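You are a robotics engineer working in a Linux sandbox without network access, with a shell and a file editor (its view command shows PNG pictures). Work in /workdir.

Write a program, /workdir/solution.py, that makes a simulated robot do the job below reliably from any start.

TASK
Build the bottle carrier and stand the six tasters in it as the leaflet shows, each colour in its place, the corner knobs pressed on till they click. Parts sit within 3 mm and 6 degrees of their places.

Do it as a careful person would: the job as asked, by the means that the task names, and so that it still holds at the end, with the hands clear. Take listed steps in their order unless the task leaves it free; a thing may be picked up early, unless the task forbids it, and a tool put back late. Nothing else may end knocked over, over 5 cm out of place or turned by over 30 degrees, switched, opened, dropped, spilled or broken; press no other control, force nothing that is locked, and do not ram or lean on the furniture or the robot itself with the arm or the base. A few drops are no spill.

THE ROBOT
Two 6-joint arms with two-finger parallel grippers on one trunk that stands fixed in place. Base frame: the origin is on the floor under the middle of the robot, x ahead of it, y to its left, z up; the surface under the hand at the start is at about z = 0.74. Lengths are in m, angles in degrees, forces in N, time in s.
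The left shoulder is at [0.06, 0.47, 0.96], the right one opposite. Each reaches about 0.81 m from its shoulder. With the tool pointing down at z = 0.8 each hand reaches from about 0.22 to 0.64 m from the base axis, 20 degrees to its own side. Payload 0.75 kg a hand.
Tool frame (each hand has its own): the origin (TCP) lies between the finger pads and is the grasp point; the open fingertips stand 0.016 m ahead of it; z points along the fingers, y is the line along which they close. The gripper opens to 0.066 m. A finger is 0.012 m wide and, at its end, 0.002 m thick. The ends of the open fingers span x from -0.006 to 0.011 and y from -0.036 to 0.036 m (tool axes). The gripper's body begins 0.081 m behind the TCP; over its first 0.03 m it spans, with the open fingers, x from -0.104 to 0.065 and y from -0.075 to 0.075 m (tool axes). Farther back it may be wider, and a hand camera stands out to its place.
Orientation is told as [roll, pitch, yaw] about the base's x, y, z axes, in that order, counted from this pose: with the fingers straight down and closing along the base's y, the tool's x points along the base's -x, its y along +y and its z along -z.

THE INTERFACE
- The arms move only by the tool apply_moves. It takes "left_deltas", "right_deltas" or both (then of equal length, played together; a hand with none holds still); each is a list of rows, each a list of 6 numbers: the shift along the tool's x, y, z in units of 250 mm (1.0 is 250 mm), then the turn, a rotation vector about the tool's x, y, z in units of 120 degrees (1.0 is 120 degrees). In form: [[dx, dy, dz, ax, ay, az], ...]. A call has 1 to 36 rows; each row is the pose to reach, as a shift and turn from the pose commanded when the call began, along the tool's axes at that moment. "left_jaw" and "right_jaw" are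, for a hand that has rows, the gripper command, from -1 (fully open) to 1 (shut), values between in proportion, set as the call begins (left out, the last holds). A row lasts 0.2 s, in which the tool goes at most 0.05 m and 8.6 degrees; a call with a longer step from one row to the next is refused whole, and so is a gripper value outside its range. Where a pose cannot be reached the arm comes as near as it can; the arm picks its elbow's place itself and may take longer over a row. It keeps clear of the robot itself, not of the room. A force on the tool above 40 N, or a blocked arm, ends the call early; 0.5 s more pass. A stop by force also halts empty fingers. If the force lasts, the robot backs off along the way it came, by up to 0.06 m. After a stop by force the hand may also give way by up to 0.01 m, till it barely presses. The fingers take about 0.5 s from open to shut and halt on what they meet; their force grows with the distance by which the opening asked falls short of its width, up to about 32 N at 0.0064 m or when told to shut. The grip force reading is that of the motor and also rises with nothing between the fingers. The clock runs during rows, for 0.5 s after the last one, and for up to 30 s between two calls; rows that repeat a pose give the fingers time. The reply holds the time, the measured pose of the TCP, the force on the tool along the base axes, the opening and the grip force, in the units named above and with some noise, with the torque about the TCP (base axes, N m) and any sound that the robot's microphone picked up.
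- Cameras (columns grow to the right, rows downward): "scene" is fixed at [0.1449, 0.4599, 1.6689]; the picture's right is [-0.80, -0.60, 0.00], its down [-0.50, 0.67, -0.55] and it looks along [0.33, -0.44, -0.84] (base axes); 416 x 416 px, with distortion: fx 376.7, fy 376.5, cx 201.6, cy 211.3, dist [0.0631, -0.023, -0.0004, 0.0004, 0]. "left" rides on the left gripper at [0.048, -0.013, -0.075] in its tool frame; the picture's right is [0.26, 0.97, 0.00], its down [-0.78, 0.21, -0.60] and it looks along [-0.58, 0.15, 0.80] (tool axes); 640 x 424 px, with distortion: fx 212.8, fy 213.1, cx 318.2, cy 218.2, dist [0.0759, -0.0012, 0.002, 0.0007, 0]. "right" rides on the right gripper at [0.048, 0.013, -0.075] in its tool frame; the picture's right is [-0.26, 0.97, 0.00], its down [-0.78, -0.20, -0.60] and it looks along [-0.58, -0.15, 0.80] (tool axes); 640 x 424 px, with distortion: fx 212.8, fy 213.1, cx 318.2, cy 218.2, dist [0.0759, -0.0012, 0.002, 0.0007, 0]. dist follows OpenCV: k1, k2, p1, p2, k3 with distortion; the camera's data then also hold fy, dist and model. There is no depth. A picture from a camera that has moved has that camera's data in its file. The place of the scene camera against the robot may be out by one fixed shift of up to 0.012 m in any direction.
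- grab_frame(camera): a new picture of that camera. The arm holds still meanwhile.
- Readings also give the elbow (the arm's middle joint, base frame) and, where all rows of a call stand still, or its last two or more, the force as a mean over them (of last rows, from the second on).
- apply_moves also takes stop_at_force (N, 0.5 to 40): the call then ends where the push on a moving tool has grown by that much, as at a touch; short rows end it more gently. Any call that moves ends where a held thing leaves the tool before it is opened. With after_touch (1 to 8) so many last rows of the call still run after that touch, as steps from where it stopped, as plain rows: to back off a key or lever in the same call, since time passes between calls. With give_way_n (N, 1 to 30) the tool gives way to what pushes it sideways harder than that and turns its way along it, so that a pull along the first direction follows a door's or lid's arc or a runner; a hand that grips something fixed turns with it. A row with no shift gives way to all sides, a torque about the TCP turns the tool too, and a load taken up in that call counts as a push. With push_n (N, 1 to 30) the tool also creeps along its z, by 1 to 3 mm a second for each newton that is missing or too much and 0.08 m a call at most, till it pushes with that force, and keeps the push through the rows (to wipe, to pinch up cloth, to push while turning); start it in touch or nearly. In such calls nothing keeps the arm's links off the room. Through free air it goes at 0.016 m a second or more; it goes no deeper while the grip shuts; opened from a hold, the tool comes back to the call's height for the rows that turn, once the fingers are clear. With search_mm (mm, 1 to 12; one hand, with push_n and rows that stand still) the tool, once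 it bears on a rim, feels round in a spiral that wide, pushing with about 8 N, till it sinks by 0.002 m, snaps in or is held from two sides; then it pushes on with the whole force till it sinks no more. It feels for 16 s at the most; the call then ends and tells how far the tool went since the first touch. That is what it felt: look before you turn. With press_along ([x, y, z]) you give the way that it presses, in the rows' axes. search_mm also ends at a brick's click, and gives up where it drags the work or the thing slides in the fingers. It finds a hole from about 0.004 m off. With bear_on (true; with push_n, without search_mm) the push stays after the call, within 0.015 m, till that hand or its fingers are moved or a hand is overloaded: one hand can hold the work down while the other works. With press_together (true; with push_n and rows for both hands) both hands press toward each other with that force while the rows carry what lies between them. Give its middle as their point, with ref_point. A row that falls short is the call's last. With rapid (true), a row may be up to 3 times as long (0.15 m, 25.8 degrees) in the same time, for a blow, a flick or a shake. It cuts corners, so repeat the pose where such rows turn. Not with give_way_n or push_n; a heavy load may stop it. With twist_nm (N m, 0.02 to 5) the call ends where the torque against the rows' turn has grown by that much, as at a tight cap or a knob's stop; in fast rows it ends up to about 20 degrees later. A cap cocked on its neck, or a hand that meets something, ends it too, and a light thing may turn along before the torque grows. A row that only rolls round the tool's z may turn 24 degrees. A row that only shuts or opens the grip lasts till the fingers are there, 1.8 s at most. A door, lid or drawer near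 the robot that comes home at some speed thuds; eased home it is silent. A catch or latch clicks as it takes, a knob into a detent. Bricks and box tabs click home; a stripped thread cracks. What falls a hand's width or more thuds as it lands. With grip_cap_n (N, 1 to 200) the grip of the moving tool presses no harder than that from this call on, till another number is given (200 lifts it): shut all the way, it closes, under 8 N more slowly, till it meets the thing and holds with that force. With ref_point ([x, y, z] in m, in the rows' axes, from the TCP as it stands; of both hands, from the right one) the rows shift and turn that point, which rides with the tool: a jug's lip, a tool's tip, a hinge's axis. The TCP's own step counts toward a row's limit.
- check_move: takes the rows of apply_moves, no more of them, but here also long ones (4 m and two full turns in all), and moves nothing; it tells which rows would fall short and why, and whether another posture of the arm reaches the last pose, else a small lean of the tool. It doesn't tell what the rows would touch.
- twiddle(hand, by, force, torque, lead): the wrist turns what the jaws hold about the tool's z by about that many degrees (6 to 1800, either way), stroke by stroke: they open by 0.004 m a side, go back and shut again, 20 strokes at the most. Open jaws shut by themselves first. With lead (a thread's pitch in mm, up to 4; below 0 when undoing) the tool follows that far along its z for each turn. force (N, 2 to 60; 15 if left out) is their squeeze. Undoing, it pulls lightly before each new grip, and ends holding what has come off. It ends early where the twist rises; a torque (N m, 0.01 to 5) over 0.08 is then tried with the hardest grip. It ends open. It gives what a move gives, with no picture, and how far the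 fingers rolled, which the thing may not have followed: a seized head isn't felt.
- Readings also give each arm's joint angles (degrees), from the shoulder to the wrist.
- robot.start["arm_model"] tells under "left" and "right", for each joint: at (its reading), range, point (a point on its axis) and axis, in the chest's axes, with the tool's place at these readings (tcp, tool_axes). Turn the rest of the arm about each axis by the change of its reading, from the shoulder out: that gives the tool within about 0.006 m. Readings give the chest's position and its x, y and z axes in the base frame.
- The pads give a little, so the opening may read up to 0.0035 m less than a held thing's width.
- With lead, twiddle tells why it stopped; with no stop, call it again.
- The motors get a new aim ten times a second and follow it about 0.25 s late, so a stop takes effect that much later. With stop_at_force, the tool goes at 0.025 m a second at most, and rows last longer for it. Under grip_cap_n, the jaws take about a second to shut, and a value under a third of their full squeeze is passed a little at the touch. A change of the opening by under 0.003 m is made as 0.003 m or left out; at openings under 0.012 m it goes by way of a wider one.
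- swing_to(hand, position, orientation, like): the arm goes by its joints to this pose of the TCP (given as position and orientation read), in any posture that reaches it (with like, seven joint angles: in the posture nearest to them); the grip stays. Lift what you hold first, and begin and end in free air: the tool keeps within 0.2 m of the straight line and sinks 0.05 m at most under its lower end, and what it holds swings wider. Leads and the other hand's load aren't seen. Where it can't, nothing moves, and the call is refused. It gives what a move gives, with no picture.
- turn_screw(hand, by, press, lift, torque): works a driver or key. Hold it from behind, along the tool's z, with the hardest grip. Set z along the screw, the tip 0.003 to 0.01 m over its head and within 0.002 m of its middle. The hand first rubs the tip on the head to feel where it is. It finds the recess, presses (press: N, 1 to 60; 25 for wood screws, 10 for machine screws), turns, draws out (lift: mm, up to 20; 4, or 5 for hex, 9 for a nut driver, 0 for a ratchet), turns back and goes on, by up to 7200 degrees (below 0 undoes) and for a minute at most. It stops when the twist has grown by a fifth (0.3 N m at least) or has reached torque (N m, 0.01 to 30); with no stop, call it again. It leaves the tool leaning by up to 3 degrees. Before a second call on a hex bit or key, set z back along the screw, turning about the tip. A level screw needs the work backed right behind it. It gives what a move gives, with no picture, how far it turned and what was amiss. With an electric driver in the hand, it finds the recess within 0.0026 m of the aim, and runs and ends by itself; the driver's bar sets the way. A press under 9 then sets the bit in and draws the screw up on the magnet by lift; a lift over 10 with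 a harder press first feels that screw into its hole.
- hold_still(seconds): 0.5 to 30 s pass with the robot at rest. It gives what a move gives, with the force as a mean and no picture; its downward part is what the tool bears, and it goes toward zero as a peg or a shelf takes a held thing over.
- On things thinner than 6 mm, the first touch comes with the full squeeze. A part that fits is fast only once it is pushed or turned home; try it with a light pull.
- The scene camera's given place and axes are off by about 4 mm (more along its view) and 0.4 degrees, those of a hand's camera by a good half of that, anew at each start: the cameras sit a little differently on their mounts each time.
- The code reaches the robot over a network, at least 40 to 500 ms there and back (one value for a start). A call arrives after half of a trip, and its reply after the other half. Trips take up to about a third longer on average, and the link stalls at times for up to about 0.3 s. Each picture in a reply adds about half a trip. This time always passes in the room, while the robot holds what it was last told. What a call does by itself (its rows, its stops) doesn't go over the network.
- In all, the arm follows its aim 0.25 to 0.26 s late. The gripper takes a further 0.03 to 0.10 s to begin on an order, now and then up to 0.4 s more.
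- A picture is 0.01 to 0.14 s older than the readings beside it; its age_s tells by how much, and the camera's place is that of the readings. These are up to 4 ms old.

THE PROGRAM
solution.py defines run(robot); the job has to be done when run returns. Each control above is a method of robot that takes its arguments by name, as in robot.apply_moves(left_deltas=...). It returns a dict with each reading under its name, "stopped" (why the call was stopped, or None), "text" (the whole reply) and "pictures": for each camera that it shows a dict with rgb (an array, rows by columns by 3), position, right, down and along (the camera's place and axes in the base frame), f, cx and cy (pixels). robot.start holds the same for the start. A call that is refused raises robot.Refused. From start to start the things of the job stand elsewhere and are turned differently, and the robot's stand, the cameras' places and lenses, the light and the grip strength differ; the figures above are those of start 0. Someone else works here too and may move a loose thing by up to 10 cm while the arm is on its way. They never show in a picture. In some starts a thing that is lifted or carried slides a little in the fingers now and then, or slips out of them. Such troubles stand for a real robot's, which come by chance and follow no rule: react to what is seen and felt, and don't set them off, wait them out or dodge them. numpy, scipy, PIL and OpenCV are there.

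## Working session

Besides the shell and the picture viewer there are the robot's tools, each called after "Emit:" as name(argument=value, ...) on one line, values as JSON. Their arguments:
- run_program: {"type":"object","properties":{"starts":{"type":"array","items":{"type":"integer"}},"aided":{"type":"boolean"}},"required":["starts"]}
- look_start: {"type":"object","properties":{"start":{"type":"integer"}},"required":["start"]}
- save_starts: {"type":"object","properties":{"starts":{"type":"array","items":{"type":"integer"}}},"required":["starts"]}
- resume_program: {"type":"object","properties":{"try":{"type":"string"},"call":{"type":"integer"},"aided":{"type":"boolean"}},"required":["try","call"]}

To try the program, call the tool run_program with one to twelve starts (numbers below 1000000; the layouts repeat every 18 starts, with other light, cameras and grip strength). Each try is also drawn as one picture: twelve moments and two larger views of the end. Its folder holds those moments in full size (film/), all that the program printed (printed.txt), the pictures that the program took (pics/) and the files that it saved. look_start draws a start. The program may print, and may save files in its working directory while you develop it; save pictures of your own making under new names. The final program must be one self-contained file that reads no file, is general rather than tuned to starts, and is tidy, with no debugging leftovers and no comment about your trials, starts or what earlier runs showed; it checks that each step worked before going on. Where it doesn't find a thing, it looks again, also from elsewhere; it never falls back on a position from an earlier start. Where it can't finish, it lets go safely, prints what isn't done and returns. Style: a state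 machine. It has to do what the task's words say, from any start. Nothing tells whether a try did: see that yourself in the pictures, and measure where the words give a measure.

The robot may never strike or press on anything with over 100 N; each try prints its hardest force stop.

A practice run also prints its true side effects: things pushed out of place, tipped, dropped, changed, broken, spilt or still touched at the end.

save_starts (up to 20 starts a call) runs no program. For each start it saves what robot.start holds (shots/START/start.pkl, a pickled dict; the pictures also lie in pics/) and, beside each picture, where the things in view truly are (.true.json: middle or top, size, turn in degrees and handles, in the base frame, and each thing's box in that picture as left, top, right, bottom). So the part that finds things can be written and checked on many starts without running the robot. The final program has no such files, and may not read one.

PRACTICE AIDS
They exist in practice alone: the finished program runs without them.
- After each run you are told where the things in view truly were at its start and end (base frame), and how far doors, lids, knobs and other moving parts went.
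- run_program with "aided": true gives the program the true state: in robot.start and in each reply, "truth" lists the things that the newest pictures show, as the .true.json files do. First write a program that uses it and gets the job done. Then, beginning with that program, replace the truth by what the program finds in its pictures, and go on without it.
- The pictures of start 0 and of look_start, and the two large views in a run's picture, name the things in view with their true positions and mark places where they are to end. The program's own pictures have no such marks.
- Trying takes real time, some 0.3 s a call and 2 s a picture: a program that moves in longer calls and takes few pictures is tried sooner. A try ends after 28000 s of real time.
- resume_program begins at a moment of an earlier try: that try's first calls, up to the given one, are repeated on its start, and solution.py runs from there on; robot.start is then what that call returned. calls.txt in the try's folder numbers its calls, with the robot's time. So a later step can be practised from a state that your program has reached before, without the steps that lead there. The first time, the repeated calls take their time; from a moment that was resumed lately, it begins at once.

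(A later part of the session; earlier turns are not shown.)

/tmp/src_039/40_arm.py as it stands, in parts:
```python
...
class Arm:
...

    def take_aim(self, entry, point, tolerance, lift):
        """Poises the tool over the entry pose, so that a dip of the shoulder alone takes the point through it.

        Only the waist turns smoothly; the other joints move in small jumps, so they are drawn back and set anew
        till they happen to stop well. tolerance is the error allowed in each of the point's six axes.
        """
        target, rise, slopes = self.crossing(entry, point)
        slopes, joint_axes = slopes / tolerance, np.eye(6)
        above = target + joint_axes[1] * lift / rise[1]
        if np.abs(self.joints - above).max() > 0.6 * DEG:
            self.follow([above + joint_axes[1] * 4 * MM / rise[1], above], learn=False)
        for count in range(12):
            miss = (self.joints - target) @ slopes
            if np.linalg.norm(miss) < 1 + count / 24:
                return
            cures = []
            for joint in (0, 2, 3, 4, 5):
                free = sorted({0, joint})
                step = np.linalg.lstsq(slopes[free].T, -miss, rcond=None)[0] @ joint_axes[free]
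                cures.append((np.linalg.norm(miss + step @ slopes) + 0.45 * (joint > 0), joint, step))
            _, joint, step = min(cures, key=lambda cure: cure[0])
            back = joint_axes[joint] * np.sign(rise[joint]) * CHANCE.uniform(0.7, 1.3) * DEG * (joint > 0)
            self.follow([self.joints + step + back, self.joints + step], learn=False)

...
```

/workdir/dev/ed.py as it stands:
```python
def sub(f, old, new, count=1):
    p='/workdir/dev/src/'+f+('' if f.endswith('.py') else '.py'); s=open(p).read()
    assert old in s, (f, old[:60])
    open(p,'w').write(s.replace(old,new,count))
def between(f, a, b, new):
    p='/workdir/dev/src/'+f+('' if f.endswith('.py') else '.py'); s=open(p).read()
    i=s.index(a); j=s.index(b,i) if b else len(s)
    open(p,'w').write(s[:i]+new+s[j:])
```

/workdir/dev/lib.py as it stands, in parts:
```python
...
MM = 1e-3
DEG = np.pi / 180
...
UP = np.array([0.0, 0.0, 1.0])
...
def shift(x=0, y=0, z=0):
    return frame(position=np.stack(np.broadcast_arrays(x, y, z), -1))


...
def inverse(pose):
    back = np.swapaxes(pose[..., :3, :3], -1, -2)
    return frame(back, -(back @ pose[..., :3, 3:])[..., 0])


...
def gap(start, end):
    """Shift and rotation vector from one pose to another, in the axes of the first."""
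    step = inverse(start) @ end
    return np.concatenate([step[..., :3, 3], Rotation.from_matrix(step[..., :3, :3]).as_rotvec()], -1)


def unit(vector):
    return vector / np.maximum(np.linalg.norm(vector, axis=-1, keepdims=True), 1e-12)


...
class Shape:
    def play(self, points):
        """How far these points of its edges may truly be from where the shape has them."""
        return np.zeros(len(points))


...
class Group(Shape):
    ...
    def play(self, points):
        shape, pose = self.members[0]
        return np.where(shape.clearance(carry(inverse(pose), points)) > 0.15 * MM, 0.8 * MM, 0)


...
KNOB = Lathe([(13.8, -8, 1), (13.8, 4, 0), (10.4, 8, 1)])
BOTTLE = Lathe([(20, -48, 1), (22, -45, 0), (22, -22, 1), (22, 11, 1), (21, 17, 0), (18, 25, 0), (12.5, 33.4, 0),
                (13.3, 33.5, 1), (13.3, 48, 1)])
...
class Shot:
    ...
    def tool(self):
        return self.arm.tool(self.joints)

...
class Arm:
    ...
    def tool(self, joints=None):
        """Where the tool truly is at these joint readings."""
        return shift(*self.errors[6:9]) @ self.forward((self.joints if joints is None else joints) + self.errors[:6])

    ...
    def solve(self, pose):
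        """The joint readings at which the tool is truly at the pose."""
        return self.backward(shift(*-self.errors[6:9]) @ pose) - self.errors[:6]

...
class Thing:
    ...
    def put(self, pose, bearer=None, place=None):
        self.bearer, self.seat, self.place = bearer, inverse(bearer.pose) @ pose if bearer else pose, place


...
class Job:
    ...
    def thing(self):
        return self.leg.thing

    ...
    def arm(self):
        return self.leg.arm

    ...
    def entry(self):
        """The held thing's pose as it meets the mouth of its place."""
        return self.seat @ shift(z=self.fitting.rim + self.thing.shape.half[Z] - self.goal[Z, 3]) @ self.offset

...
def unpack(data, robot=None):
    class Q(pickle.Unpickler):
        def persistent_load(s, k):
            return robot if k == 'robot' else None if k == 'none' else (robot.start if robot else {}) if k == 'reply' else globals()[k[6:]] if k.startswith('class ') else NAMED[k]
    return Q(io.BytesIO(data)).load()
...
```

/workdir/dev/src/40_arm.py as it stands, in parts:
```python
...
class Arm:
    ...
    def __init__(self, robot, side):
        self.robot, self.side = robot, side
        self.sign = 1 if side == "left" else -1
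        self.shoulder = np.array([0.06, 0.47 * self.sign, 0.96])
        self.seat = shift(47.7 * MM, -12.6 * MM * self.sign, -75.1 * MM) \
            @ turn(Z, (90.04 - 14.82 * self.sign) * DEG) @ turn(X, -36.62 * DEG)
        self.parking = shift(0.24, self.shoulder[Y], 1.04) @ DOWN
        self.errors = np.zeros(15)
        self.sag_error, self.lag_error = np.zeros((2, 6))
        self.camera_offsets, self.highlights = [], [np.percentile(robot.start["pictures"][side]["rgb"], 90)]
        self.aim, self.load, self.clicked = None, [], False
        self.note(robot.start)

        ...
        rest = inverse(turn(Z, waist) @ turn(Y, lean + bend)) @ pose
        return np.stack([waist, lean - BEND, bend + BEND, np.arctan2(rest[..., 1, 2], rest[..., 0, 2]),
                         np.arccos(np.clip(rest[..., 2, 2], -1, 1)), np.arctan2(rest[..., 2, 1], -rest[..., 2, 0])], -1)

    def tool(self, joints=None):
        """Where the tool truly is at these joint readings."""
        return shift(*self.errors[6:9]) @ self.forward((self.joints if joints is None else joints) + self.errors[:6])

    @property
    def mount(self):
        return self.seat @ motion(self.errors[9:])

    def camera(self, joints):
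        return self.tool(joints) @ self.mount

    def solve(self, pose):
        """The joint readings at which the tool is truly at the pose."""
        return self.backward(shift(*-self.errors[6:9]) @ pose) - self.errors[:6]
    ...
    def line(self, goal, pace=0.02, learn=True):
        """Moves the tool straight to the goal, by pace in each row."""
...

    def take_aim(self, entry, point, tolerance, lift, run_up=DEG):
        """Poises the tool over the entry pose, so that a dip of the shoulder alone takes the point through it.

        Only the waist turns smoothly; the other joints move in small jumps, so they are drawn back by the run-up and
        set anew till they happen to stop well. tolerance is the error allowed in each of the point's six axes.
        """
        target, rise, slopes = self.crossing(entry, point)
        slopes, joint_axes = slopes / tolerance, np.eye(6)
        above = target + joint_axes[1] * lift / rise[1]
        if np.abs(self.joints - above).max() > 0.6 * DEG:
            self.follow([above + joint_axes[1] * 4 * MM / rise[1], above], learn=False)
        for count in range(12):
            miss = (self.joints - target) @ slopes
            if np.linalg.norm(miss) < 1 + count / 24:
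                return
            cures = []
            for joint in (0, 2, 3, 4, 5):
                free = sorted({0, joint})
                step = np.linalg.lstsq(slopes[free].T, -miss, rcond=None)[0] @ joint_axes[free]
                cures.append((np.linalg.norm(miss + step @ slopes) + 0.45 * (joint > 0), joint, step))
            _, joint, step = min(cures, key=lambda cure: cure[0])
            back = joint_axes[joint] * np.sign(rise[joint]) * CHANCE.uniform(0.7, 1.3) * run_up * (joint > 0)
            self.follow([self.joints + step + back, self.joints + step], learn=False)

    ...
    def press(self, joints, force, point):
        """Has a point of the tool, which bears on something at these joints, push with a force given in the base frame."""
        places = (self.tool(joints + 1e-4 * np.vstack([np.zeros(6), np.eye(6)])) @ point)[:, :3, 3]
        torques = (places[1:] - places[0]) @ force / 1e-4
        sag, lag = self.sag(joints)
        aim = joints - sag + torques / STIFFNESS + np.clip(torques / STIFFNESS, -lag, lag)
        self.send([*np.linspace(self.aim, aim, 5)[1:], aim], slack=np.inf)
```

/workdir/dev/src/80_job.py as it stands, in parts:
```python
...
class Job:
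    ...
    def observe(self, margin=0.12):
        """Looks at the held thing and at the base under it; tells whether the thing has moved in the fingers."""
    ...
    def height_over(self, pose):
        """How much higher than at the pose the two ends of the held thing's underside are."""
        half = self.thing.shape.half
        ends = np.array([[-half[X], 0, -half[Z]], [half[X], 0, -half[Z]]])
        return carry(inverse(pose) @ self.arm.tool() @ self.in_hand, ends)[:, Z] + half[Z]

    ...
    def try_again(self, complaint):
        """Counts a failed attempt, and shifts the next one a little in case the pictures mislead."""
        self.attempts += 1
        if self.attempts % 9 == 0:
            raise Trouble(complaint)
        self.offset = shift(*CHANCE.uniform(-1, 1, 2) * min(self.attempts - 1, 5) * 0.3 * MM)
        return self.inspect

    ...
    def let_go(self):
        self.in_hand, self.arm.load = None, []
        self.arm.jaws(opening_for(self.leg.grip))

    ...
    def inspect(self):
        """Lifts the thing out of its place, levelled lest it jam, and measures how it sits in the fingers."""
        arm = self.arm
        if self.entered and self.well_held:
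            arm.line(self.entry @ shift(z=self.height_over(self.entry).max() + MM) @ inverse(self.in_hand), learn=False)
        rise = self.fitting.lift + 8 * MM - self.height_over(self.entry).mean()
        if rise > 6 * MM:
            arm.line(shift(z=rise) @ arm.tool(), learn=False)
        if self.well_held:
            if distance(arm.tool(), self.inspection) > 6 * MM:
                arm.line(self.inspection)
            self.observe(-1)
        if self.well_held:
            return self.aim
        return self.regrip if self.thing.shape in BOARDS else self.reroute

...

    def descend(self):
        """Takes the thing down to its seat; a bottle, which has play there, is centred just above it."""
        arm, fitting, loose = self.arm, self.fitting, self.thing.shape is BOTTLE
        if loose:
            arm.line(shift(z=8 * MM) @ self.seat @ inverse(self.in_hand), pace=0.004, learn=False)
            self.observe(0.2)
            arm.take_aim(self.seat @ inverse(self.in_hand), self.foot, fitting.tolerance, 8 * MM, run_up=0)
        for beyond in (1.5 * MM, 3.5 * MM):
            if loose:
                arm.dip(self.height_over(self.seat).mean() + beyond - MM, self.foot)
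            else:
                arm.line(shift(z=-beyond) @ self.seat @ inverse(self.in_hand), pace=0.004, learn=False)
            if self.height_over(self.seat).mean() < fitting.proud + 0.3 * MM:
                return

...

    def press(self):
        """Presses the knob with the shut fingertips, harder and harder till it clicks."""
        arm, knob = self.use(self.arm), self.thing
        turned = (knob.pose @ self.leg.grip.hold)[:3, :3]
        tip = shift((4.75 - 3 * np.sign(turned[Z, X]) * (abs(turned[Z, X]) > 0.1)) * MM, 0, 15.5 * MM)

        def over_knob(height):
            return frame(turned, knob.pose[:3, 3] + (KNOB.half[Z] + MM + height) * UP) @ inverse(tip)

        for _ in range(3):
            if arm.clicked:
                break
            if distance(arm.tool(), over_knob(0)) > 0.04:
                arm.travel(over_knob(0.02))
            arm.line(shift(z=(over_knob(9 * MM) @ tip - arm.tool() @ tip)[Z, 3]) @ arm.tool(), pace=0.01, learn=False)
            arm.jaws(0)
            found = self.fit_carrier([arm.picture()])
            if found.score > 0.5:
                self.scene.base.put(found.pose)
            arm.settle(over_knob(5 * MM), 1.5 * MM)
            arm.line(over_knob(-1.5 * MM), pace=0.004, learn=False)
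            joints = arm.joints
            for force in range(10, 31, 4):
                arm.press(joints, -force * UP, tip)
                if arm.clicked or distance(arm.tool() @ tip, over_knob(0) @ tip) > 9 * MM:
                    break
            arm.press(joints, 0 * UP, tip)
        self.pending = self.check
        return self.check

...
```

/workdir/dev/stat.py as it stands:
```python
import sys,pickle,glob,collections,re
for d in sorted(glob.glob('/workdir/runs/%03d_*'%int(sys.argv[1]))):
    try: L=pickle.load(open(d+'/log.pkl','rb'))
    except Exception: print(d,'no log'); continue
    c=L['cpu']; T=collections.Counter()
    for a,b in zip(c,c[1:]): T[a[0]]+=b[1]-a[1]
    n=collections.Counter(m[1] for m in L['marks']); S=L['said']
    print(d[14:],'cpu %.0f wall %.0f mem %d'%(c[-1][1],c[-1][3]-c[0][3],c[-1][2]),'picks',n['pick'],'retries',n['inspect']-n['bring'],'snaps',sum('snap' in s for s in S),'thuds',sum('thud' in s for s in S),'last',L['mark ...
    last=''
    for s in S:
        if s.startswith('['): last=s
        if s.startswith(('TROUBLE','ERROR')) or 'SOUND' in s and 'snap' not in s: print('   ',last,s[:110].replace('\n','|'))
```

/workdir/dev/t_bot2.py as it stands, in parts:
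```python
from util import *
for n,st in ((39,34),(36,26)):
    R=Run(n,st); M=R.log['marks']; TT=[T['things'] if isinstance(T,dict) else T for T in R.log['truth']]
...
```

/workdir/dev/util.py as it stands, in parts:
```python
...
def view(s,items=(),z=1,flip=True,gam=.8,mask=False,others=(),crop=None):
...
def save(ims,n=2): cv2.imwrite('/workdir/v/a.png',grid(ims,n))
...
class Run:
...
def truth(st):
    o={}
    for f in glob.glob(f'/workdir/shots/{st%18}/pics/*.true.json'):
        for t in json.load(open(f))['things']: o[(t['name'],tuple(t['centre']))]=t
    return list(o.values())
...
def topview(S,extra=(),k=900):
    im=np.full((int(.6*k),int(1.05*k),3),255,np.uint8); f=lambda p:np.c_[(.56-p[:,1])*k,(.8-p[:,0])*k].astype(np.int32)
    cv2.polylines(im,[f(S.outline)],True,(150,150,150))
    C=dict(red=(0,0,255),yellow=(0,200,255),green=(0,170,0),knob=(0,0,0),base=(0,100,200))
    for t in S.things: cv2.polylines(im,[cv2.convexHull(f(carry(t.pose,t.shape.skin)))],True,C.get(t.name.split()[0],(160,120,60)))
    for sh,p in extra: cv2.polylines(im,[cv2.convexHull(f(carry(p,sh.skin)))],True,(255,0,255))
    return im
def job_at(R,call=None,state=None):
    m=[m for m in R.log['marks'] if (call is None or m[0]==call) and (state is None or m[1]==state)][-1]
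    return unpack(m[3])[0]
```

Emit:
run_program(starts=[56,48,41,43,54], aided=true)

```text
start 56: the program ran to its end; ended at 2496 s after 1105 calls; force stops 0; side effects: none; picture: runs/040_start56/film.png
truly, at the start (base frame, m): carrier base middle [0.48, 0.04, 0.782], turned 159.0 degrees; side slat middle [0.3, 0.293, 0.765], turned -90.0 degrees; side slat middle [0.336, 0.293, 0.765], turned -90.0 degrees; side slat middle [0.372, 0.293, 0.765], turned -90.0 degrees; side slat middle [0.408, 0.293, 0.765], turned -90.0 degrees; long divider middle [0.444, 0.293, 0.772], turned -90.0 degrees; short divider middle [0.48, 0.293, 0.772], turned -90.0 degrees; short divider middle [0.516, 0.293, 0.772], turned -90.0 degrees; end board middle [0.552, 0.293, 0.78], turned -90.0 degrees; end board middle [0.588, 0.293, 0.78], turned -90.0 degrees; berry taster bottle middle [0.363, -0.409, 0.798], turned -154.0 degrees; ginger taster bottle middle [0.621, -0.429, 0.788], turned -2.0 degrees; lime taster bottle middle [0.506, -0.387, 0.798], turned -80.0 degrees; lime taster bottle middle [0.441, -0.277, 0.798], turned 67.0 degrees; ginger taster bottle middle [0.606, -0.222, 0.788], turned -112.0 degrees; berry taster bottle middle [0.285, -0.421, 0.788], turned 75.0 degrees
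truly, at the end (base frame, m): carrier base middle [0.36, 0.045, 0.782], turned -174.0 degrees; side slat middle [0.355, 0.1, 0.769], turned 6.0 degrees; side slat middle [0.366, -0.009, 0.769], turned 6.0 degrees; side slat middle [0.355, 0.099, 0.799], turned 6.0 degrees; side slat middle [0.366, -0.009, 0.799], turned 6.0 degrees; long divider middle [0.359, 0.046, 0.776], turned 6.0 degrees; short divider middle [0.385, 0.048, 0.776], turned 95.0 degrees; short divider middle [0.334, 0.043, 0.776], turned 95.0 degrees; end board middle [0.28, 0.037, 0.784], turned 95.0 degrees; end board middle [0.44, 0.053, 0.784], turned 96.0 degrees; berry taster bottle middle [0.306, 0.067, 0.802], turned 116.0 degrees; ginger taster bottle middle [0.363, 0.019, 0.802], turned -2.0 degrees; lime taster bottle middle [0.31, 0.014, 0.802], turned -79.0 degrees; lime taster bottle middle [0.41, 0.077, 0.802], turned -38.0 degrees; ginger taster bottle middle [0.357, 0.073, 0.802], turned -52.0 degrees; berry taster bottle middle [0.416, 0.024, 0.802], turned 31.0 degrees

start 48: the program ran to its end; ended at 2455 s after 1013 calls; force stops 0; side effects: none; picture: runs/040_start48/film.png
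truly, at the start (base frame, m): carrier base middle [0.479, 0.084, 0.782], turned 66.0 degrees; side slat middle [0.394, 0.339, 0.765], turned -87.0 degrees; side slat middle [0.43, 0.341, 0.765], turned -87.0 degrees; side slat middle [0.466, 0.343, 0.765], turned -87.0 degrees; side slat middle [0.502, 0.345, 0.765], turned -87.0 degrees; long divider middle [0.538, 0.347, 0.772], turned -87.0 degrees; short divider middle [0.574, 0.349, 0.772], turned -87.0 degrees; short divider middle [0.61, 0.351, 0.772], turned -87.0 degrees; end board middle [0.646, 0.352, 0.78], turned -87.0 degrees; end board middle [0.682, 0.354, 0.78], turned -87.0 degrees; berry taster bottle middle [0.408, -0.107, 0.788], turned -49.0 degrees; ginger taster bottle middle [0.523, -0.307, 0.798], turned 154.0 degrees; lime taster bottle middle [0.715, -0.306, 0.788], turned -165.0 degrees; lime taster bottle middle [0.56, -0.181, 0.798], turned -176.0 degrees; ginger taster bottle middle [0.647, -0.215, 0.798], turned 97.0 degrees; berry taster bottle middle [0.394, -0.186, 0.788], turned -169.0 degrees
truly, at the end (base frame, m): carrier base middle [0.436, 0.117, 0.782], turned 90.0 degrees; side slat middle [0.49, 0.117, 0.769], turned -90.0 degrees; side slat middle [0.382, 0.117, 0.769], turned -90.0 degrees; side slat middle [0.49, 0.117, 0.799], turned -90.0 degrees; side slat middle [0.382, 0.117, 0.799], turned -90.0 degrees; long divider middle [0.436, 0.116, 0.776], turned -90.0 degrees; short divider middle [0.436, 0.09, 0.776], turned 0.0 degrees; short divider middle [0.436, 0.142, 0.776], turned 0.0 degrees; end board middle [0.435, 0.198, 0.784], turned -180.0 degrees; end board middle [0.436, 0.036, 0.784], turned 0.0 degrees; berry taster bottle middle [0.408, -0.107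, 0.788], turned -49.0 degrees; ginger taster bottle middle [0.523, -0.307, 0.798], turned 154.0 degrees; lime taster bottle middle [0.715, -0.306, 0.788], turned -165.0 degrees; lime taster bottle middle [0.491, -0.222, 0.798], turned -175.0 degrees; ginger taster bottle middle [0.402, -0.324, 0.788], turned -128.0 degrees; berry taster bottle middle [0.394, -0.186, 0.788], turned -169.0 degrees
take_stock: the tray doesn't show
take_stock: the tray doesn't show
take_stock: the tray doesn't show
choose: there is no way to bring a knob to its place
choose: there is no way to bring a knob to its place
choose: there is no way to bring a knob to its place

start 41: the program ran to its end; ended at 3036 s after 1206 calls; force stops 0; side effects: none; picture: runs/040_start41/film.png
truly, at the start (base frame, m): carrier base middle [0.488, 0.016, 0.782], turned -114.0 degrees; side slat middle [0.35, 0.259, 0.765], turned -88.0 degrees; side slat middle [0.386, 0.26, 0.765], turned -88.0 degrees; side slat middle [0.422, 0.261, 0.765], turned -88.0 degrees; side slat middle [0.458, 0.262, 0.765], turned -88.0 degrees; long divider middle [0.494, 0.263, 0.772], turned -88.0 degrees; short divider middle [0.53, 0.264, 0.772], turned -88.0 degrees; short divider middle [0.566, 0.265, 0.772], turned -88.0 degrees; end board middle [0.602, 0.266, 0.78], turned -88.0 degrees; end board middle [0.638, 0.267, 0.78], turned -88.0 degrees; berry taster bottle middle [0.617, -0.152, 0.798], turned -162.0 degrees; lime taster bottle middle [0.657, -0.256, 0.788], turned 25.0 degrees; lime taster bottle middle [0.335, -0.195, 0.788], turned 44.0 degrees; ginger taster bottle middle [0.533, -0.149, 0.798], turned 118.0 degrees; berry taster bottle middle [0.678, -0.353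, 0.788], turned 104.0 degrees; corner knob middle [0.393, -0.332, 0.758], turned -16.0 degrees
truly, at the end (base frame, m): carrier base middle [0.402, 0.076, 0.782], turned -176.0 degrees; side slat middle [0.398, 0.13, 0.769], turned 4.0 degrees; side slat middle [0.406, 0.022, 0.769], turned 4.0 degrees; side slat middle [0.398, 0.131, 0.799], turned 4.0 degrees; side slat middle [0.407, 0.022, 0.799], turned 4.0 degrees; long divider middle [0.402, 0.077, 0.776], turned 4.0 degrees; short divider middle [0.376, 0.074, 0.776], turned -84.0 degrees; short divider middle [0.429, 0.079, 0.776], turned 94.0 degrees; end board middle [0.322, 0.07, 0.784], turned -86.0 degrees; end board middle [0.482, 0.083, 0.784], turned -85.0 degrees; berry taster bottle middle [0.348, 0.099, 0.802], turned -147.0 degrees; ginger taster bottle middle [0.399, 0.101, 0.802], turned 57.0 degrees; lime taster bottle middle [0.353, 0.047, 0.802], turned 26.0 degrees; lime taster bottle middle [0.454, 0.106, 0.802], turned 103.0 degrees; ginger taster bottle middle [0.405, 0.049, 0.802], turned -122.0 degrees; berry taster bottle middle [0.457, 0.056, 0.802], turned 165.0 degrees
place_base: the base isn't where it was

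start 43: the program ran to its end; ended at 2794 s after 1192 calls; force stops 0; side effects: none; picture: runs/040_start43/film.png
truly, at the start (base frame, m): carrier base middle [0.532, -0.024, 0.782], turned 80.0 degrees; side slat middle [0.35, 0.22, 0.765], turned -93.0 degrees; side slat middle [0.386, 0.218, 0.765], turned -93.0 degrees; side slat middle [0.422, 0.216, 0.765], turned -93.0 degrees; side slat middle [0.458, 0.214, 0.765], turned -93.0 degrees; long divider middle [0.494, 0.212, 0.772], turned -93.0 degrees; short divider middle [0.53, 0.21, 0.772], turned -93.0 degrees; short divider middle [0.566, 0.208, 0.772], turned -93.0 degrees; end board middle [0.602, 0.206, 0.78], turned -93.0 degrees; end board middle [0.638, 0.204, 0.78], turned -93.0 degrees; berry taster bottle middle [0.35, -0.221, 0.788], turned -32.0 degrees; ginger taster bottle middle [0.402, -0.375, 0.798], turned 25.0 degrees; lime taster bottle middle [0.672, -0.267, 0.788], turned -69.0 degrees; lime taster bottle middle [0.433, -0.263, 0.798], turned -92.0 degrees; ginger taster bottle middle [0.52, -0.389, 0.798], turned -67.0 degrees; berry taster bottle middle [0.532, -0.276, 0.798], turned 126.0 degrees
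truly, at the end (base frame, m): carrier base middle [0.404, 0.03, 0.782], turned 8.0 degrees; side slat middle [0.397, 0.084, 0.769], turned 8.0 degrees; side slat middle [0.396, 0.084, 0.799], turned 8.0 degrees; side slat middle [0.411, -0.024, 0.769], turned -172.0 degrees; side slat middle [0.411, -0.024, 0.799], turned -172.0 degrees; long divider middle [0.405, 0.031, 0.776], turned 8.0 degrees; short divider middle [0.379, 0.027, 0.776], turned 105.0 degrees; short divider middle [0.431, 0.034, 0.776], turned -81.0 degrees; end board middle [0.323, 0.019, 0.784], turned -82.0 degrees; end board middle [0.484, 0.041, 0.784], turned -82.0 degrees; berry taster bottle middle [0.46, 0.012, 0.802], turned 177.0 degrees; ginger taster bottle middle [0.4, 0.056, 0.802], turned -121.0 degrees; lime taster bottle middle [0.354, -0.002, 0.802], turned -100.0 degrees; lime taster bottle middle [0.451, 0.064, 0.802], turned 118.0 degrees; ginger taster bottle middle [0.41, 0.005, 0.802], turned -38.0 degrees; berry taster bottle middle [0.349, 0.049, 0.802], turned -24.0 degrees
pick: the fingers missed the slat
pick: the knob isn't where it was

start 54: the program ran to its end; ended at 2092 s after 976 calls; force stops 0; side effects: none; picture: runs/040_start54/film.png
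truly, at the start (base frame, m): carrier base middle [0.419, 0.043, 0.782], turned 22.0 degrees; side slat middle [0.332, 0.337, 0.765], turned -90.0 degrees; side slat middle [0.368, 0.337, 0.765], turned -90.0 degrees; side slat middle [0.404, 0.337, 0.765], turned -90.0 degrees; side slat middle [0.44, 0.336, 0.765], turned -90.0 degrees; long divider middle [0.476, 0.336, 0.772], turned -90.0 degrees; short divider middle [0.512, 0.336, 0.772], turned -90.0 degrees; short divider middle [0.548, 0.336, 0.772], turned -90.0 degrees; end board middle [0.584, 0.336, 0.78], turned -90.0 degrees; end board middle [0.62, 0.336, 0.78], turned -90.0 degrees; berry taster bottle middle [0.625, -0.239, 0.788], turned 167.0 degrees; ginger taster bottle middle [0.465, -0.302, 0.798], turned 130.0 degrees; lime taster bottle middle [0.544, -0.379, 0.798], turned 40.0 degrees; lime taster bottle middle [0.425, -0.23, 0.798], turned -108.0 degrees; ginger taster bottle middle [0.621, -0.387, 0.788], turned -149.0 degrees; berry taster bottle middle [0.286, -0.166, 0.788], turned 64.0 degrees
truly, at the end (base frame, m): carrier base middle [0.362, 0.041, 0.782], turned 1.0 degrees; side slat middle [0.361, 0.095, 0.769], turned 1.0 degrees; side slat middle [0.364, -0.013, 0.769], turned 1.0 degrees; side slat middle [0.361, 0.095, 0.799], turned 1.0 degrees; side slat middle [0.364, -0.013, 0.799], turned 1.0 degrees; long divider middle [0.362, 0.041, 0.776], turned 1.0 degrees; short divider middle [0.389, 0.042, 0.776], turned 92.0 degrees; short divider middle [0.336, 0.04, 0.776], turned 92.0 degrees; end board middle [0.281, 0.039, 0.784], turned 91.0 degrees; end board middle [0.442, 0.042, 0.784], turned -89.0 degrees; berry taster bottle middle [0.416, 0.017, 0.802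], turned -178.0 degrees; ginger taster bottle middle [0.363, 0.015, 0.802], turned 130.0 degrees; lime taster bottle middle [0.414, 0.07, 0.802], turned 85.0 degrees; lime taster bottle middle [0.309, 0.013, 0.802], turned -108.0 degrees; ginger taster bottle middle [0.361, 0.067, 0.802], turned -103.0 degrees; berry taster bottle middle [0.308, 0.064, 0.802], turned -26.0 degrees
```

```bash
cd /workdir/dev; python judge.py 40; python stat.py 40; sed -i 's/for n,st in ((39,34),(36,26)):/for n,st in eval(sys.argv[1]):/' t_bot2.py; OMP_NUM_THREADS=1 python t_bot2.py '[(40,43)]'
```

```text
040_start41 15 [('berry ta', [-1.0, -2.5, 0.2], 0, 0)]
040_start43 15 [('short di', [1.1, 0.5, 0.2], 7.0, 0)]
040_start48 15 [('berry ta', [-171.5, 1.8, -13.8], 0, 0), ('ginger t', [-424.0, -60.8, -3.8], 0, 0), ('lime tas', [-370.5, -252.7, -13.8], 0, 0), ('lime tas', [-286.5, -28.8, -3.8], 0, 0)]
040_start54 15 []
040_start56 15 []
side slat 16 mean [0.5 0.3 0.2 0.7 0.  0. ] max [1.2 1.  0.2 1.3 0.  0. ]
long divider 4 mean [0.5 0.7 0.2 1.  0.  0. ] max [1.1 1.1 0.2 1.4 0.  0. ]
short divider 8 mean [0.7 0.5 0.2 0.9 1.8 0.4] max [1.1 1.1 0.2 1.4 7.  2. ]
end board 8 mean [0.4 0.5 0.2 0.8 0.2 0. ] max [1.  1.4 0.2 1.5 1.  0. ]
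bottle 24 mean [0.9 0.9 0.2 1.4 0.  0. ] max [2.5 2.5 0.2 2.7 0.  0. ]
040_start41 cpu 375 wall 1958 mem 643 picks 23 retries 0 snaps 4 thuds 0 last finish 
    [172 place_base  pic68] TROUBLE place_base the base isn't where it was
040_start43 cpu 270 wall 1762 mem 566 picks 23 retries 3 snaps 4 thuds 0 last finish 
    [265 pick slat l pic94] TROUBLE pick the fingers missed the slat
    [723 pick knob r pic229] TROUBLE pick the knob isn't where it was
040_start48 cpu 431 wall 1601 mem 680 picks 15 retries 2 snaps 3 thuds 0 last recover 
    [64 take_stock  pic29] TROUBLE take_stock the tray doesn't show
    [136 take_stock  pic58] TROUBLE take_stock the tray doesn't show
    [208 take_stock  pic87] TROUBLE take_stock the tray doesn't show
    [917 choose knob l pic317] TROUBLE choose there is no way to bring a knob to its place
    [965 choose knob l pic336] TROUBLE choose there is no way to bring a knob to its place
    [1013 choose knob l pic355] TROUBLE choose there is no way to bring a knob to its place
040_start54 cpu 251 wall 1398 mem 638 picks 21 retries 2 snaps 4 thuds 0 last finish 
040_start56 cpu 307 wall 1631 mem 641 picks 23 retries 2 snaps 4 thuds 0 last finish 
40 43
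  red bottle tool tilt 7 right
    z 85 true-est x,y,z [-0.  -0.6 -0.6] tilt 2 est ax 1.7 sd [0, 0]
    z 66 true-est x,y,z [-0.8 -0.5 -0.7] tilt 1 est ax 0.4 sd [0, 0]
    z 52 true-est x,y,z [-0.2  0.2 -1.1] tilt 1 est ax 1.3 sd [0, 0]
    z 37 true-est x,y,z [-0.2  0.1 -0.5] tilt 2 est ax 0.4 sd [0, 0]
    z 4 true-est x,y,z [-0.5 -0.5 -1.8] tilt 2 est ax 0.9 sd [0, 0]
    z 2 true-est x,y,z [-1.1  0.  -1.4] tilt 0 est ax 0.7 sd [0, 0]
  yellow bottle tool tilt 16 right
    z 85 true-est x,y,z [-1.  -0.7 -3.4] tilt 1 est ax 0.9 sd [0, 0]
    z 75 true-est x,y,z [-1.1 -0.  -0.4] tilt 2 est ax 1.8 sd [0, 0]
    z 70 true-est x,y,z [-0.1 -0.3 -1.2] tilt 1 est ax 0.9 sd [0, 0]
    z 44 true-est x,y,z [ 0.   0.8 -3. ] tilt 1 est ax 1.7 sd [0, 0]
    z 33 true-est x,y,z [-1.9  1.9 -0.8] tilt 2 est ax 0.4 sd [0, 0]
    z 1 true-est x,y,z [-0.8 -0.4  0.5] tilt 2 est ax 1.7 sd [0, 0]
    z -1 true-est x,y,z [-0.4  0.2  1.1] tilt 0 est ax 0.8 sd [1, 0]
    z 4 true-est x,y,z [-0.1  0.2 -0.8] tilt 0 est ax 0.4 sd [1, 0]
    z 1 true-est x,y,z [ 0.2 -0.1 -0.4] tilt 0 est ax 0.2 sd [1, 0]
  green bottle tool tilt 31 right
    z 80 true-est x,y,z [-0.7 -0.3 -1.9] tilt 2 est ax 1.0 sd [1, 0]
    z 67 true-est x,y,z [ 0.6 -0.4 -0.5] tilt 0 est ax 0.7 sd [1, 0]
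    z 67 true-est x,y,z [-0.1  0.2 -0.7] tilt 1 est ax 1.0 sd [1, 0]
    z 49 true-est x,y,z [-0.6  0.6 -0.6] tilt 2 est ax 1.5 sd [1, 0]
    z 36 true-est x,y,z [-0.8  1.3 -1. ] tilt 1 est ax 0.5 sd [1, 0]
    z 2 true-est x,y,z [-1.5  0.2 -1.5] tilt 1 est ax 0.6 sd [1, 1]
    z 2 true-est x,y,z [-0.9  0.5 -1.3] tilt 1 est ax 0.8 sd [1, 1]
  yellow bottle tool tilt 8 right
    z 82 true-est x,y,z [-0.4 -0.2 -0.9] tilt 0 est ax 0.2 sd [1, 1]
    z 81 true-est x,y,z [-1.   1.  -2.2] tilt 1 est ax 1.5 sd [1, 1]
    z 41 true-est x,y,z [-0.6  0.3  0.2] tilt 3 est ax 2.1 sd [-1, 1]
    z 35 true-est x,y,z [ 0.5  0.4 -0.3] tilt 1 est ax 0.6 sd [-1, 1]
    z 5 true-est x,y,z [-0.5  0.2  0.7] tilt 1 est ax 0.4 sd [-1, 1]
    z 0 true-est x,y,z [-0.3 -0.4  0.1] tilt 0 est ax 0.2 sd [-1, 2]
  red bottle tool tilt 15 right
    z 78 true-est x,y,z [-1.1  0.4 -0.7] tilt 2 est ax 1.3 sd [-1, 2]
    z 73 true-est x,y,z [-0.6  0.8 -1.6] tilt 1 est ax 1.7 sd [-1, 2]
    z 79 true-est x,y,z [-0.5  1.1 -1.6] tilt 2 est ax 1.0 sd [-1, 2]
    z 73 true-est x,y,z [-0.7  0.4 -1.3] tilt 0 est ax 0.8 sd [-1, 2]
    z 49 true-est x,y,z [ 0.1  0.4 -0.7] tilt 2 est ax 1.2 sd [-1, 2]
    z 37 true-est x,y,z [-0.7  0.1 -2.2] tilt 1 est ax 0.6 sd [-1, 2]
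    z 6 true-est x,y,z [-0.2 -0.2 -1.9] tilt 1 est ax 0.8 sd [-1, 1]
    z 1 true-est x,y,z [-0.5  0.7 -0.7] tilt 1 est ax 2.1 sd [-1, 1]
  green bottle tool tilt 16 right
    z 87 true-est x,y,z [-0.4 -0.5  0.1] tilt 0 est ax 0.8 sd [-1, 1]
    z 75 true-est x,y,z [-1.1  0.3 -1. ] tilt 1 est ax 1.3 sd [-1, 1]
    z 52 true-est x,y,z [-0.9  0.2 -2.1] tilt 2 est ax 1.3 sd [-1, 1]
    z 35 true-est x,y,z [-0.9  0.4 -1.9] tilt 1 est ax 0.4 sd [-1, 1]
    z 7 true-est x,y,z [ 1.5 -0.5  0.6] tilt 0 est ax 4.2 sd [-1, 1]
    z 1 true-est x,y,z [1.7 1.1 0. ] tilt 3 est ax 0.6 sd [7, 1]
    z 3 true-est x,y,z [-0.2  0.7  0.3] tilt 1 est ax 0.5 sd [7, 1]
    z 0 true-est x,y,z [ 0.3  0.4 -0.1] tilt 1 est ax 0.2 sd [7, 1]
```

```bash
cd /workdir/dev; tail -42 ../runs/040_start43/said.txt | cut -c1-190; grep -h -A2 'check .*bottle' ../runs/040_start{41,43,54,56}/said.txt | grep seated | awk '{printf "%s | ", $0} NR%2==0{print ""}' | tr -s ' '
```

```text
[1072 inspect red bottle r pic339]
  pic339 n1076 [ 1.3 -0.6 78.9  0.8 -0.1 -0.1] W0.69 B0.87 [-0.   0.2 -0.1] H0.77  F 1.0 T dz-2 t2
[1076 aim red bottle r pic341]
  pic341 n1080 [-2.7 -0.4 72.6 -0.5  0.8 -0.1] W0.70 B0.85 [-0.1 -0.3  0. ] H0.79  F -1.7 T dz-2 t0
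[1080 dip red bottle r pic343]
  pic343 n1083 [ 2.8  1.7 49.   0.2 -1.  -0. ] W0.69 B0.85 [0.4 0.3 0. ] H0.72  F -1.7 T dz-1 t2
  pic345 n1086 [ 1.8  0.3 36.5 -0.2 -0.5 -0.1] W0.71 B0.86 [-0.7 -0.1 -0. ] H0.78  F -3.6 T dz-2 t1
[1086 lower red bottle r pic347]
  pic347 n1089 [ 1.9  2.1  6.2  0.2 -0.5 -0.2] W0.70 B0.87 [ 0.3  0.2 -0. ] H0.68  F -1.8 T dz-3 t1
  pic349 n1105 [-0.9 -2.1  1.  -0.8 -1.9 -0. ] W0.72 B0.84 [-0.1 -0.3  0. ] H0.77 [ 0.8 -1.4 -2.4] F 0.2 T dz-2 t1
[1106 check red bottle r pic351]
  seated 0.69 [-1.  -0.3 -0.   0.   0.   0. ]
[1113 choose red bottle r pic353]
[1113 pick green bottle r pic353]
  find_again pic353 0.94 145 [ 0.  -0.4 -1.5 -0.3 -0.6 -0. ]
  find_again pic354 0.97 151 [-0.  -0.2 -0.2 -0.3  0.5 -0. ]
  find_again pic354 0.95 282 [-0.1  0.  -0.5  0.   0.1  0. ]
[1122 bring green bottle r pic355]
[1124 inspect green bottle r pic355]
  pic355 n1126 [ 1.2  1.4 87.2 -0.4  0.4  0.2] W0.75 B0.81 [ 0.3  0.1 -0.1] H0.81 [0.8 5.3 0.7] F -4.0 T dz-1 t0
[1126 aim green bottle r pic357]
  pic357 n1136 [ 0.3 -3.  75.4 -1.4 -0.3 -1.2] W0.77 B0.83 [ 0.  -0.2 -0.1] H0.81  F -0.1 T dz-2 t1
[1136 dip green bottle r pic359]
  pic359 n1139 [-0.7  3.1 52.4  1.1 -0.  -1.1] W0.75 B0.78 [-0.2  0.2 -0.1] H0.75  F -4.0 T dz-3 t2
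  pic361 n1142 [ 0.9  0.5 35.2  0.3 -0.5 -0.1] W0.66 B0.81 [-0.1 -0.1  0. ] H0.81  F -1.7 T dz-3 t1
[1142 lower green bottle r pic363]
  pic363 n1145 [ 6.5 -0.6  6.8 -0.3 -4.6 -0. ] W0.78 B0.80 [-0.  0.  0.] H0.73 [ 2.6 -2.2 -4.3] F -1.5 T dz-0 t0
  pic365 n1152 [ 0.8 -1.7  1.3 -0.6 -0.7  0.1] W0.75 B0.79 [ 0.2 -0.2 -0. ] H0.79  F -0.4 T dz-1 t3
[1153 check green bottle r pic367]
  seated 0.67 [-4.6  0.4 -0.2 -0.   0.  -0. ]
[1160 choose green bottle r pic369]
[1160 pick green bottle l pic369]
  find_again pic369 0.71 235 [ 0.5  0.   1.3  0.6 -0.1  0. ]
  find_again pic370 0.60 235 [ 0.3 -0.   0.2 -0.3  0.4 -0.1]
  find_again pic370 0.65 462 [-0.   0.1  0.2  0.1  0.1  0. ]
[1171 lower green bottle l pic371]
  pic371 n1173 [-2.2  2.1  3.   0.6  0.5  0.1]  B0.72 [-0.   0.1 -0.1] H0.42  F -1.2 T dz-1 t1
  pic372 n1184 [-0.6  0.2  0.4  0.4  0.2  0. ]  B0.70 [-0.2  0.1 -0. ] H0.34  F -0.7 T dz-1 t1
[1185 check green bottle l pic373]
  seated 0.67 [-1.2  1.  -0.1 -0.  -0.   0. ]
[1191 choose green bottle l pic375]
[1191 finish green bottle l pic375]
 seated 0.63 [ 0.6 -0.5 -0.1 -0. -0. 0. ] | seated 0.69 [ 1.8 0.7 -0.1 -0. 0. -0. ] | 
 seated 0.60 [-1.4 -0.7 -0.2 -0. -0. 0. ] | seated 0.60 [ 1. 0.5 0. -0. -0. 0. ] | 
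 seated 0.69 [ 0. 0.6 0.3 -0. -0. 0. ] | seated 0.70 [ 0.3 0.6 -0.1 0. -0. -0. ] | 
 seated 0.63 [-1. -1. 0. 0. 0. 0.] | seated 0.61 [ 0. 0.7 0.2 0. 0. -0. ] | 
 seated 0.74 [ 2.5 0.5 -0.2 -0. 0. -0. ] | seated 0.70 [-0.5 0.6 0.1 0. -0. 0. ] | 
 seated 0.67 [ 0.5 -0.3 -0.1 0. -0. -0. ] | seated 0.63 [ 0.2 -0. 0.2 -0. 0. 0. ] | 
 seated 0.69 [-1. -0.3 -0. 0. 0. 0. ] | seated 0.67 [-4.6 0.4 -0.2 -0. 0. -0. ] | 
 seated 0.67 [-1.2 1. -0.1 -0. -0. 0. ] | seated 0.68 [ 1.4 -0.7 0.1 -0. -0. -0. ] | 
 seated 0.69 [-0.3 -0.4 -0.2 0. -0. 0. ] | seated 0.67 [ 1.2 0.3 -0.1 -0. -0. -0. ] | 
 seated 0.71 [-0.5 0.5 1.7 1.1 -0.4 -0. ] | seated 0.68 [-0.1 2.1 0. 0. -0. -0. ] | 
 seated 0.71 [ 0.5 0.7 -0.2 -0. -0. 0. ] | seated 0.74 [ 0.6 0.5 1.2 -0.3 -0.4 -0. ] | 
 seated 0.52 [-0.5 1.1 0. -0. 0. 0. ] | seated 0.64 [-1.2 -1.2 -0.2 -0.1 -0.1 -0. ] | 
 seated 0.52 [-1.4 1.3 -0. -0. -0. 0. ] | seated 0.60 [ 2.9 0.6 0.2 0. 0. -0. ] | 
 seated 0.56 [ 0.3 0.8 0.1 -0. -0. 0. ] | seated 0.61 [-3.2 1.5 0. 0. 0. -0. ] | 
 seated 0.57 [-0.6 0.1 0. -0. -0. 0. ] | seated 0.54 [-0.3 -0.7 0.2 0. -0. 0. ] | 
 seated 0.54 [ 0.5 -0.6 0. 0. -0. 0. ] | 
```

```bash
cd /workdir/dev; cat > t_bot4.py <<'E'
from util import *
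A=[]
for n,st in [(40,s) for s in (41,43,54,56)]:
    R=Run(n,st); M=R.log['marks']; O=R.log['obs']
    for i,m in enumerate(M):
        if m[1]=='lower' and M[i-1][1]=='dip':
            J=unpack(m[3])[0]
            if J.thing.shape is not BOTTLE: continue
            ks=sorted(O); k1=max(k for k in ks if k<m[2]); k2=min(k for k in ks if k>=m[2]); k0=max(k for k in ks if k<k1)
            J0,J1,J2=[unpack(O[k]) for k in (k0,k1,k2)]
            out=[]
            for Ja,Jb,h in ((J0,J1,None),(J1,J2,8*MM)):
                goal=(Ja.entry@shift(z=-22*MM) if h is None else shift(z=h)@Ja.seat)@inverse(Ja.in_hand)
                d=((Jb.arm.tool()@Ja.foot)-(goal@Ja.foot))[:3,3]; r=unit(np.r_[goal[:2,3]-Jb.arm.shoulder[:2],0]); t=np.cross(UP,r)
                out+=[d@r*1e3,d@t*1e3,d[2]*1e3,*((Jb.arm.joints-Jb.arm.solve(goal))/DEG)]
            A.append(out); print(st,J.arm.side[0],np.round(out[:3],1),np.round(out[3:9],2),np.round(out[9:12],1),np.round(out[12:],2))
A=np.array(A); print(A.mean(0),A.std(0),sep='\n'); print([np.corrcoef(A[:,j],A[:,9+j])[0,1].round(2) for j in range(9)])
E
OMP_NUM_THREADS=1 python t_bot4.py | tail -16
```

```text
43 r [-0.2  0.6 -3.3] [-0.07  0.21  0.19  0.26 -0.32 -0.02] [-0.1  0.2  0.9] [-0.11 -0.19  0.12  0.26 -0.04 -0.13]
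54 r [-1.4 -1.4 -4. ] [-0.11  0.35  0.05 -0.07  0.02 -0.1 ] [-1.9  0.1 -4.4] [-0.03  0.81 -0.76  0.06  0.71 -0.04]
54 r [-2.7 -0.5 -6.2] [-0.06  0.5   0.11  0.05  0.12 -0.05] [-2.5  0.3 -4.7] [ 0.03  0.64 -0.44  0.04  0.55 -0.07]
54 r [-1.  -0.4 -3.3] [-0.07  0.16  0.27  0.07 -0.21 -0.  ] [-3.2 -0.9 -5.9] [-0.04  0.47  0.03 -0.03  0.27 -0.14]
54 r [-0.5 -0.  -4.3] [-0.1   0.4   0.08  0.18 -0.23 -0.22] [-1.   0.5 -2.1] [ 0.02  0.36 -0.25  0.05  0.26 -0.02]
54 r [-0.5 -0.3 -2.2] [-0.03  0.28 -0.11  0.01  0.06  0.05] [-2.2  0.9 -2.8] [ 0.02  0.43 -0.3   0.17  0.48 -0.1 ]
54 r [-0.7  0.  -2.6] [-0.08  0.31 -0.13  0.19  0.08 -0.13] [-0.4 -0.  -0.2] [-0.08 -0.05  0.13  0.16 -0.05 -0.12]
56 r [-1.6 -3.1 -5.4] [-0.31  0.63 -0.22 -0.    0.18 -0.11] [-1.8 -1.5 -5.2] [-0.12  0.75 -0.5  -0.07  0.44 -0.1 ]
56 r [-0.9 -2.1  0.4] [-0.15  0.44 -0.97 -0.08  0.9  -0.09] [-0.5  0.2 -5. ] [-0.03  0.47  0.    0.09 -0.24 -0.03]
56 r [-1.2 -2.8 -2.3] [-0.33  0.39 -0.43  0.22  0.51 -0.35] [-1.1 -0.5 -4.1] [ 0.01  0.59 -0.48 -0.18  0.38  0.18]
56 r [-0.2 -0.2 -2.2] [-0.11  0.14  0.16  0.17 -0.22 -0.1 ] [-0.1 -0.2 -3.9] [-0.01  0.5  -0.16 -0.02 -0.12  0.05]
56 r [-0.3  2.4 -3.9] [ 0.15  0.67 -0.55  0.18  0.26 -0.22] [-3.1  0.9 -3.5] [-0.01  0.38 -0.1   0.24  0.43 -0.1 ]
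56 r [-1.1  0.8 -6.4] [ 0.07  0.51  0.2   0.01 -0.3  -0.02] [-2.8  0.6 -7.3] [-0.01  0.81 -0.29  0.2   0.32 -0.18]
[-1.29 -0.29 -3.41 -0.06  0.3   0.02  0.08  0.05 -0.04 -1.64 -0.11 -3.63 -0.02  0.36 -0.05  0.02  0.13 -0.03]
[0.86 1.33 1.67 0.11 0.21 0.38 0.15 0.34 0.18 1.   0.72 2.02 0.05 0.26 0.3  0.17 0.28 0.15]
[np.float64(0.13), np.float64(0.4), np.float64(0.25), np.float64(0.15), np.float64(0.56), np.float64(0.21), np.float64(0.5), np.float64(-0.0), np.float64(0.42)]
```

```bash
cd /workdir/dev; python - <<'E'
from ed import *
sub('40_arm.py','def take_aim(self, entry, point, tolerance, lift, run_up=DEG):','def take_aim(self, entry, point, tolerance, lift):')
sub('40_arm.py','''so they are drawn back by the run-up and
        set anew till they happen to stop well. tolerance''','''so they are drawn back and set anew
        till they happen to stop well. tolerance''')
sub('40_arm.py','CHANCE.uniform(0.7, 1.3) * run_up * (joint > 0)','CHANCE.uniform(0.7, 1.3) * DEG * (joint > 0)')
sub('40_arm.py','''        self.sag_error, self.lag_error = np.zeros((2, 6))
''','''        self.sag_error, self.lag_error, self.drift = np.zeros(6), np.zeros(6), np.zeros(3)
''')
sub('40_arm.py','''    @property
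    def points(self):''','''    def sink(self, goal, point):
        """Goes down to the goal in short moves, each of which allows for how a point of the tool missed before."""
        rise = (self.tool() - goal)[Z, 3]
        for height in np.linspace(rise, 0, int(abs(rise) / 0.011) + 2)[1:]:
            pose = shift(z=height) @ goal
            self.line(shift(*-self.drift) @ pose, pace=0.004, learn=False)
            if height:
                self.drift = np.clip(self.drift + 0.4 * ((self.tool() - pose) @ point)[:3, 3], -4 * MM, 4 * MM)

    @property
    def points(self):''')
between('80_job.py','    def descend(self):','    def press(self):','''    def insert(self):
        """Lowers a bottle part of the way into its cell, in which it has play."""
        self.arm.sink(self.entry @ shift(z=-22 * MM) @ inverse(self.in_hand), self.foot)
        moved = self.observe()
        if moved or not self.entered or self.height_over(self.entry).max() > -15 * MM:
            return self.try_again(f"the {self.thing.name} doesn't enter its place")
        self.watcher = None
        return self.lower

    def lower(self):
        """Lets the thing down till it stands on its seat; takes it up a little and down again where it catches."""
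        arm, fitting, loose = self.arm, self.fitting, self.thing.shape is BOTTLE
        for count in range(5):
            height = self.height_over(self.seat).max()
            if count or loose and height < 10 * MM:
                arm.line(shift(z=height + (15 if loose else 5) * MM) @ self.seat @ inverse(self.in_hand), learn=False)
                self.observe(0.2)
            for beyond in (1.5 * MM, 3.5 * MM):
                goal = shift(z=-beyond) @ self.seat @ inverse(self.in_hand)
                arm.sink(goal, self.foot) if loose else arm.line(goal, pace=0.004, learn=False)
                if self.height_over(self.seat).mean() < fitting.proud + (1.5 if loose else 0.3) * MM:
                    break
            self.observe(0.2)
            heights = self.height_over(self.seat)
            centred = not loose or np.hypot(*gap(self.seat, arm.tool() @ self.foot)[:2]) < (1.1 + 0.3 * count) * MM
            if centred and heights.mean() < fitting.drop and heights.max() < fitting.drop + 3 * MM:
                self.let_go()
                self.thing.put(self.seat, self.scene.base, self.leg.place)
                self.thing.placings += 1
                self.pending = self.press if self.thing.shape is KNOB else self.check
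                return self.pending
        return self.try_again(f"the {self.thing.name} doesn't go down")

''')
sub('80_job.py','''        if self.well_held:
            return self.aim
''','''        if self.well_held:
            return self.insert if self.thing.shape is BOTTLE else self.aim
''')
E
cat > t_tmp.py <<'E'
from util import *
R=Run(40,48,final=False)
print([(m[0],m[1],m[2]) for m in R.log['marks']][:32])
J=job_at(R,1013,'choose'); S=J.scene
for t in S.things:
    if not t.place: print(t.name,t.pose[:3,3].round(3),round(np.degrees(np.arccos(t.pose[2,2]))))
print([ (t['name'][:6],t['centre'],t['tilt']) for t in truth(48) if 'knob' in t['name']])
cv2.imwrite('/workdir/v/b.png',topview(S))
save([cv2.resize(view(R[k]),None,fx=.66,fy=.66) for k in range(6,17)]+[cv2.resize(topview(S),(422,280))],3)
E
OMP_NUM_THREADS=1 python t_tmp.py;  grep -E '^\[|TROUBLE' ../runs/040_start48/said.txt | grep -vE 'inspect|aim|dip|lower|bring|check|choose|press' | tr '\n' ' ' | cut -c1-2500
```

```text
[(0, 'start', 0), (2, 'survey', 0), (37, 'calibrate', 17), (64, 'take_stock', 29), (64, 'recover', 29), (72, 'survey', 29), (109, 'calibrate', 46), (136, 'take_stock', 58), (136, 'recover', 58), (144, 'survey', 58), (181, 'calibrate', 75), (208, 'take_stock', 87), (208, 'recover', 87), (216, 'survey', 87), (253, 'calibrate', 104), (280, 'take_stock', 116), (280, 'choose', 116), (280, 'place_base', 116), (318, 'place_base', 129), (318, 'choose', 129), (318, 'pick', 129), (328, 'bring', 131), (330, 'inspect', 131), (332, 'aim', 133), (342, 'dip', 135), (348, 'lower', 139), (352, 'check', 141), (359, 'choose', 143), (359, 'pick', 143), (370, 'bring', 145), (372, 'inspect', 145), (374, 'aim', 147)]
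base [0.43 0.12 0.74] 0
rack [0.53 0.36 0.74] 0
tray [ 0.56 -0.21  0.74] 0
green bottle [ 0.49 -0.21  0.8 ] 2
green bottle [ 0.72 -0.3   0.79] 1
red bottle [ 0.41 -0.1   0.79] 0
red bottle [ 0.39 -0.18  0.79] 0
yellow bottle [ 0.53 -0.3   0.8 ] 1
knob [ 0.65 -0.04  0.75] 13
yellow bottle [ 0.4  -0.32  0.79] 0
[]
[0 start  pic0] [2 survey  pic0] [37 calibrate  pic17] [64 take_stock  pic29] TROUBLE take_stock the tray doesn't show [64 recover  pic29] [72 survey  pic29] [109 calibrate  pic46] [136 take_stock  pic58] TROUBLE take_stock the tray doesn't show [136 recover  pic58] [144 survey  pic58] [181 calibrate  pic75] [208 take_stock  pic87] TROUBLE take_stock the tray doesn't show [208 recover  pic87] [216 survey  pic87] [253 calibrate  pic104] [280 take_stock  pic116] [280 place_base  pic116] [318 place_base  pic129] [318 pick end board l pic129] [359 pick end board l pic143] [423 pick slat l pic165] [480 pick slat l pic181] [516 pick slat l pic195] [553 pick slat l pic209] [623 pick long divider l pic233] [665 pick short divider l pic249] [701 pick short divider l pic263] [740 pick knob r pic277] [788 pick knob r pic287] [820 pick yellow bottle r pic296] [832 set_down yellow bottle r pic298] [841 pick green bottle r pic300] [853 set_down green bottle r pic302] [861 pick knob r pic304] [872 set_down knob r pic306] [880 pick knob l pic308] [917 recover knob l pic317] [925 survey knob l pic317] [960 take_stock knob l pic334] [965 recover knob l pic336] [973 survey knob l pic336] [1008 take_stock knob l pic353] 
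```

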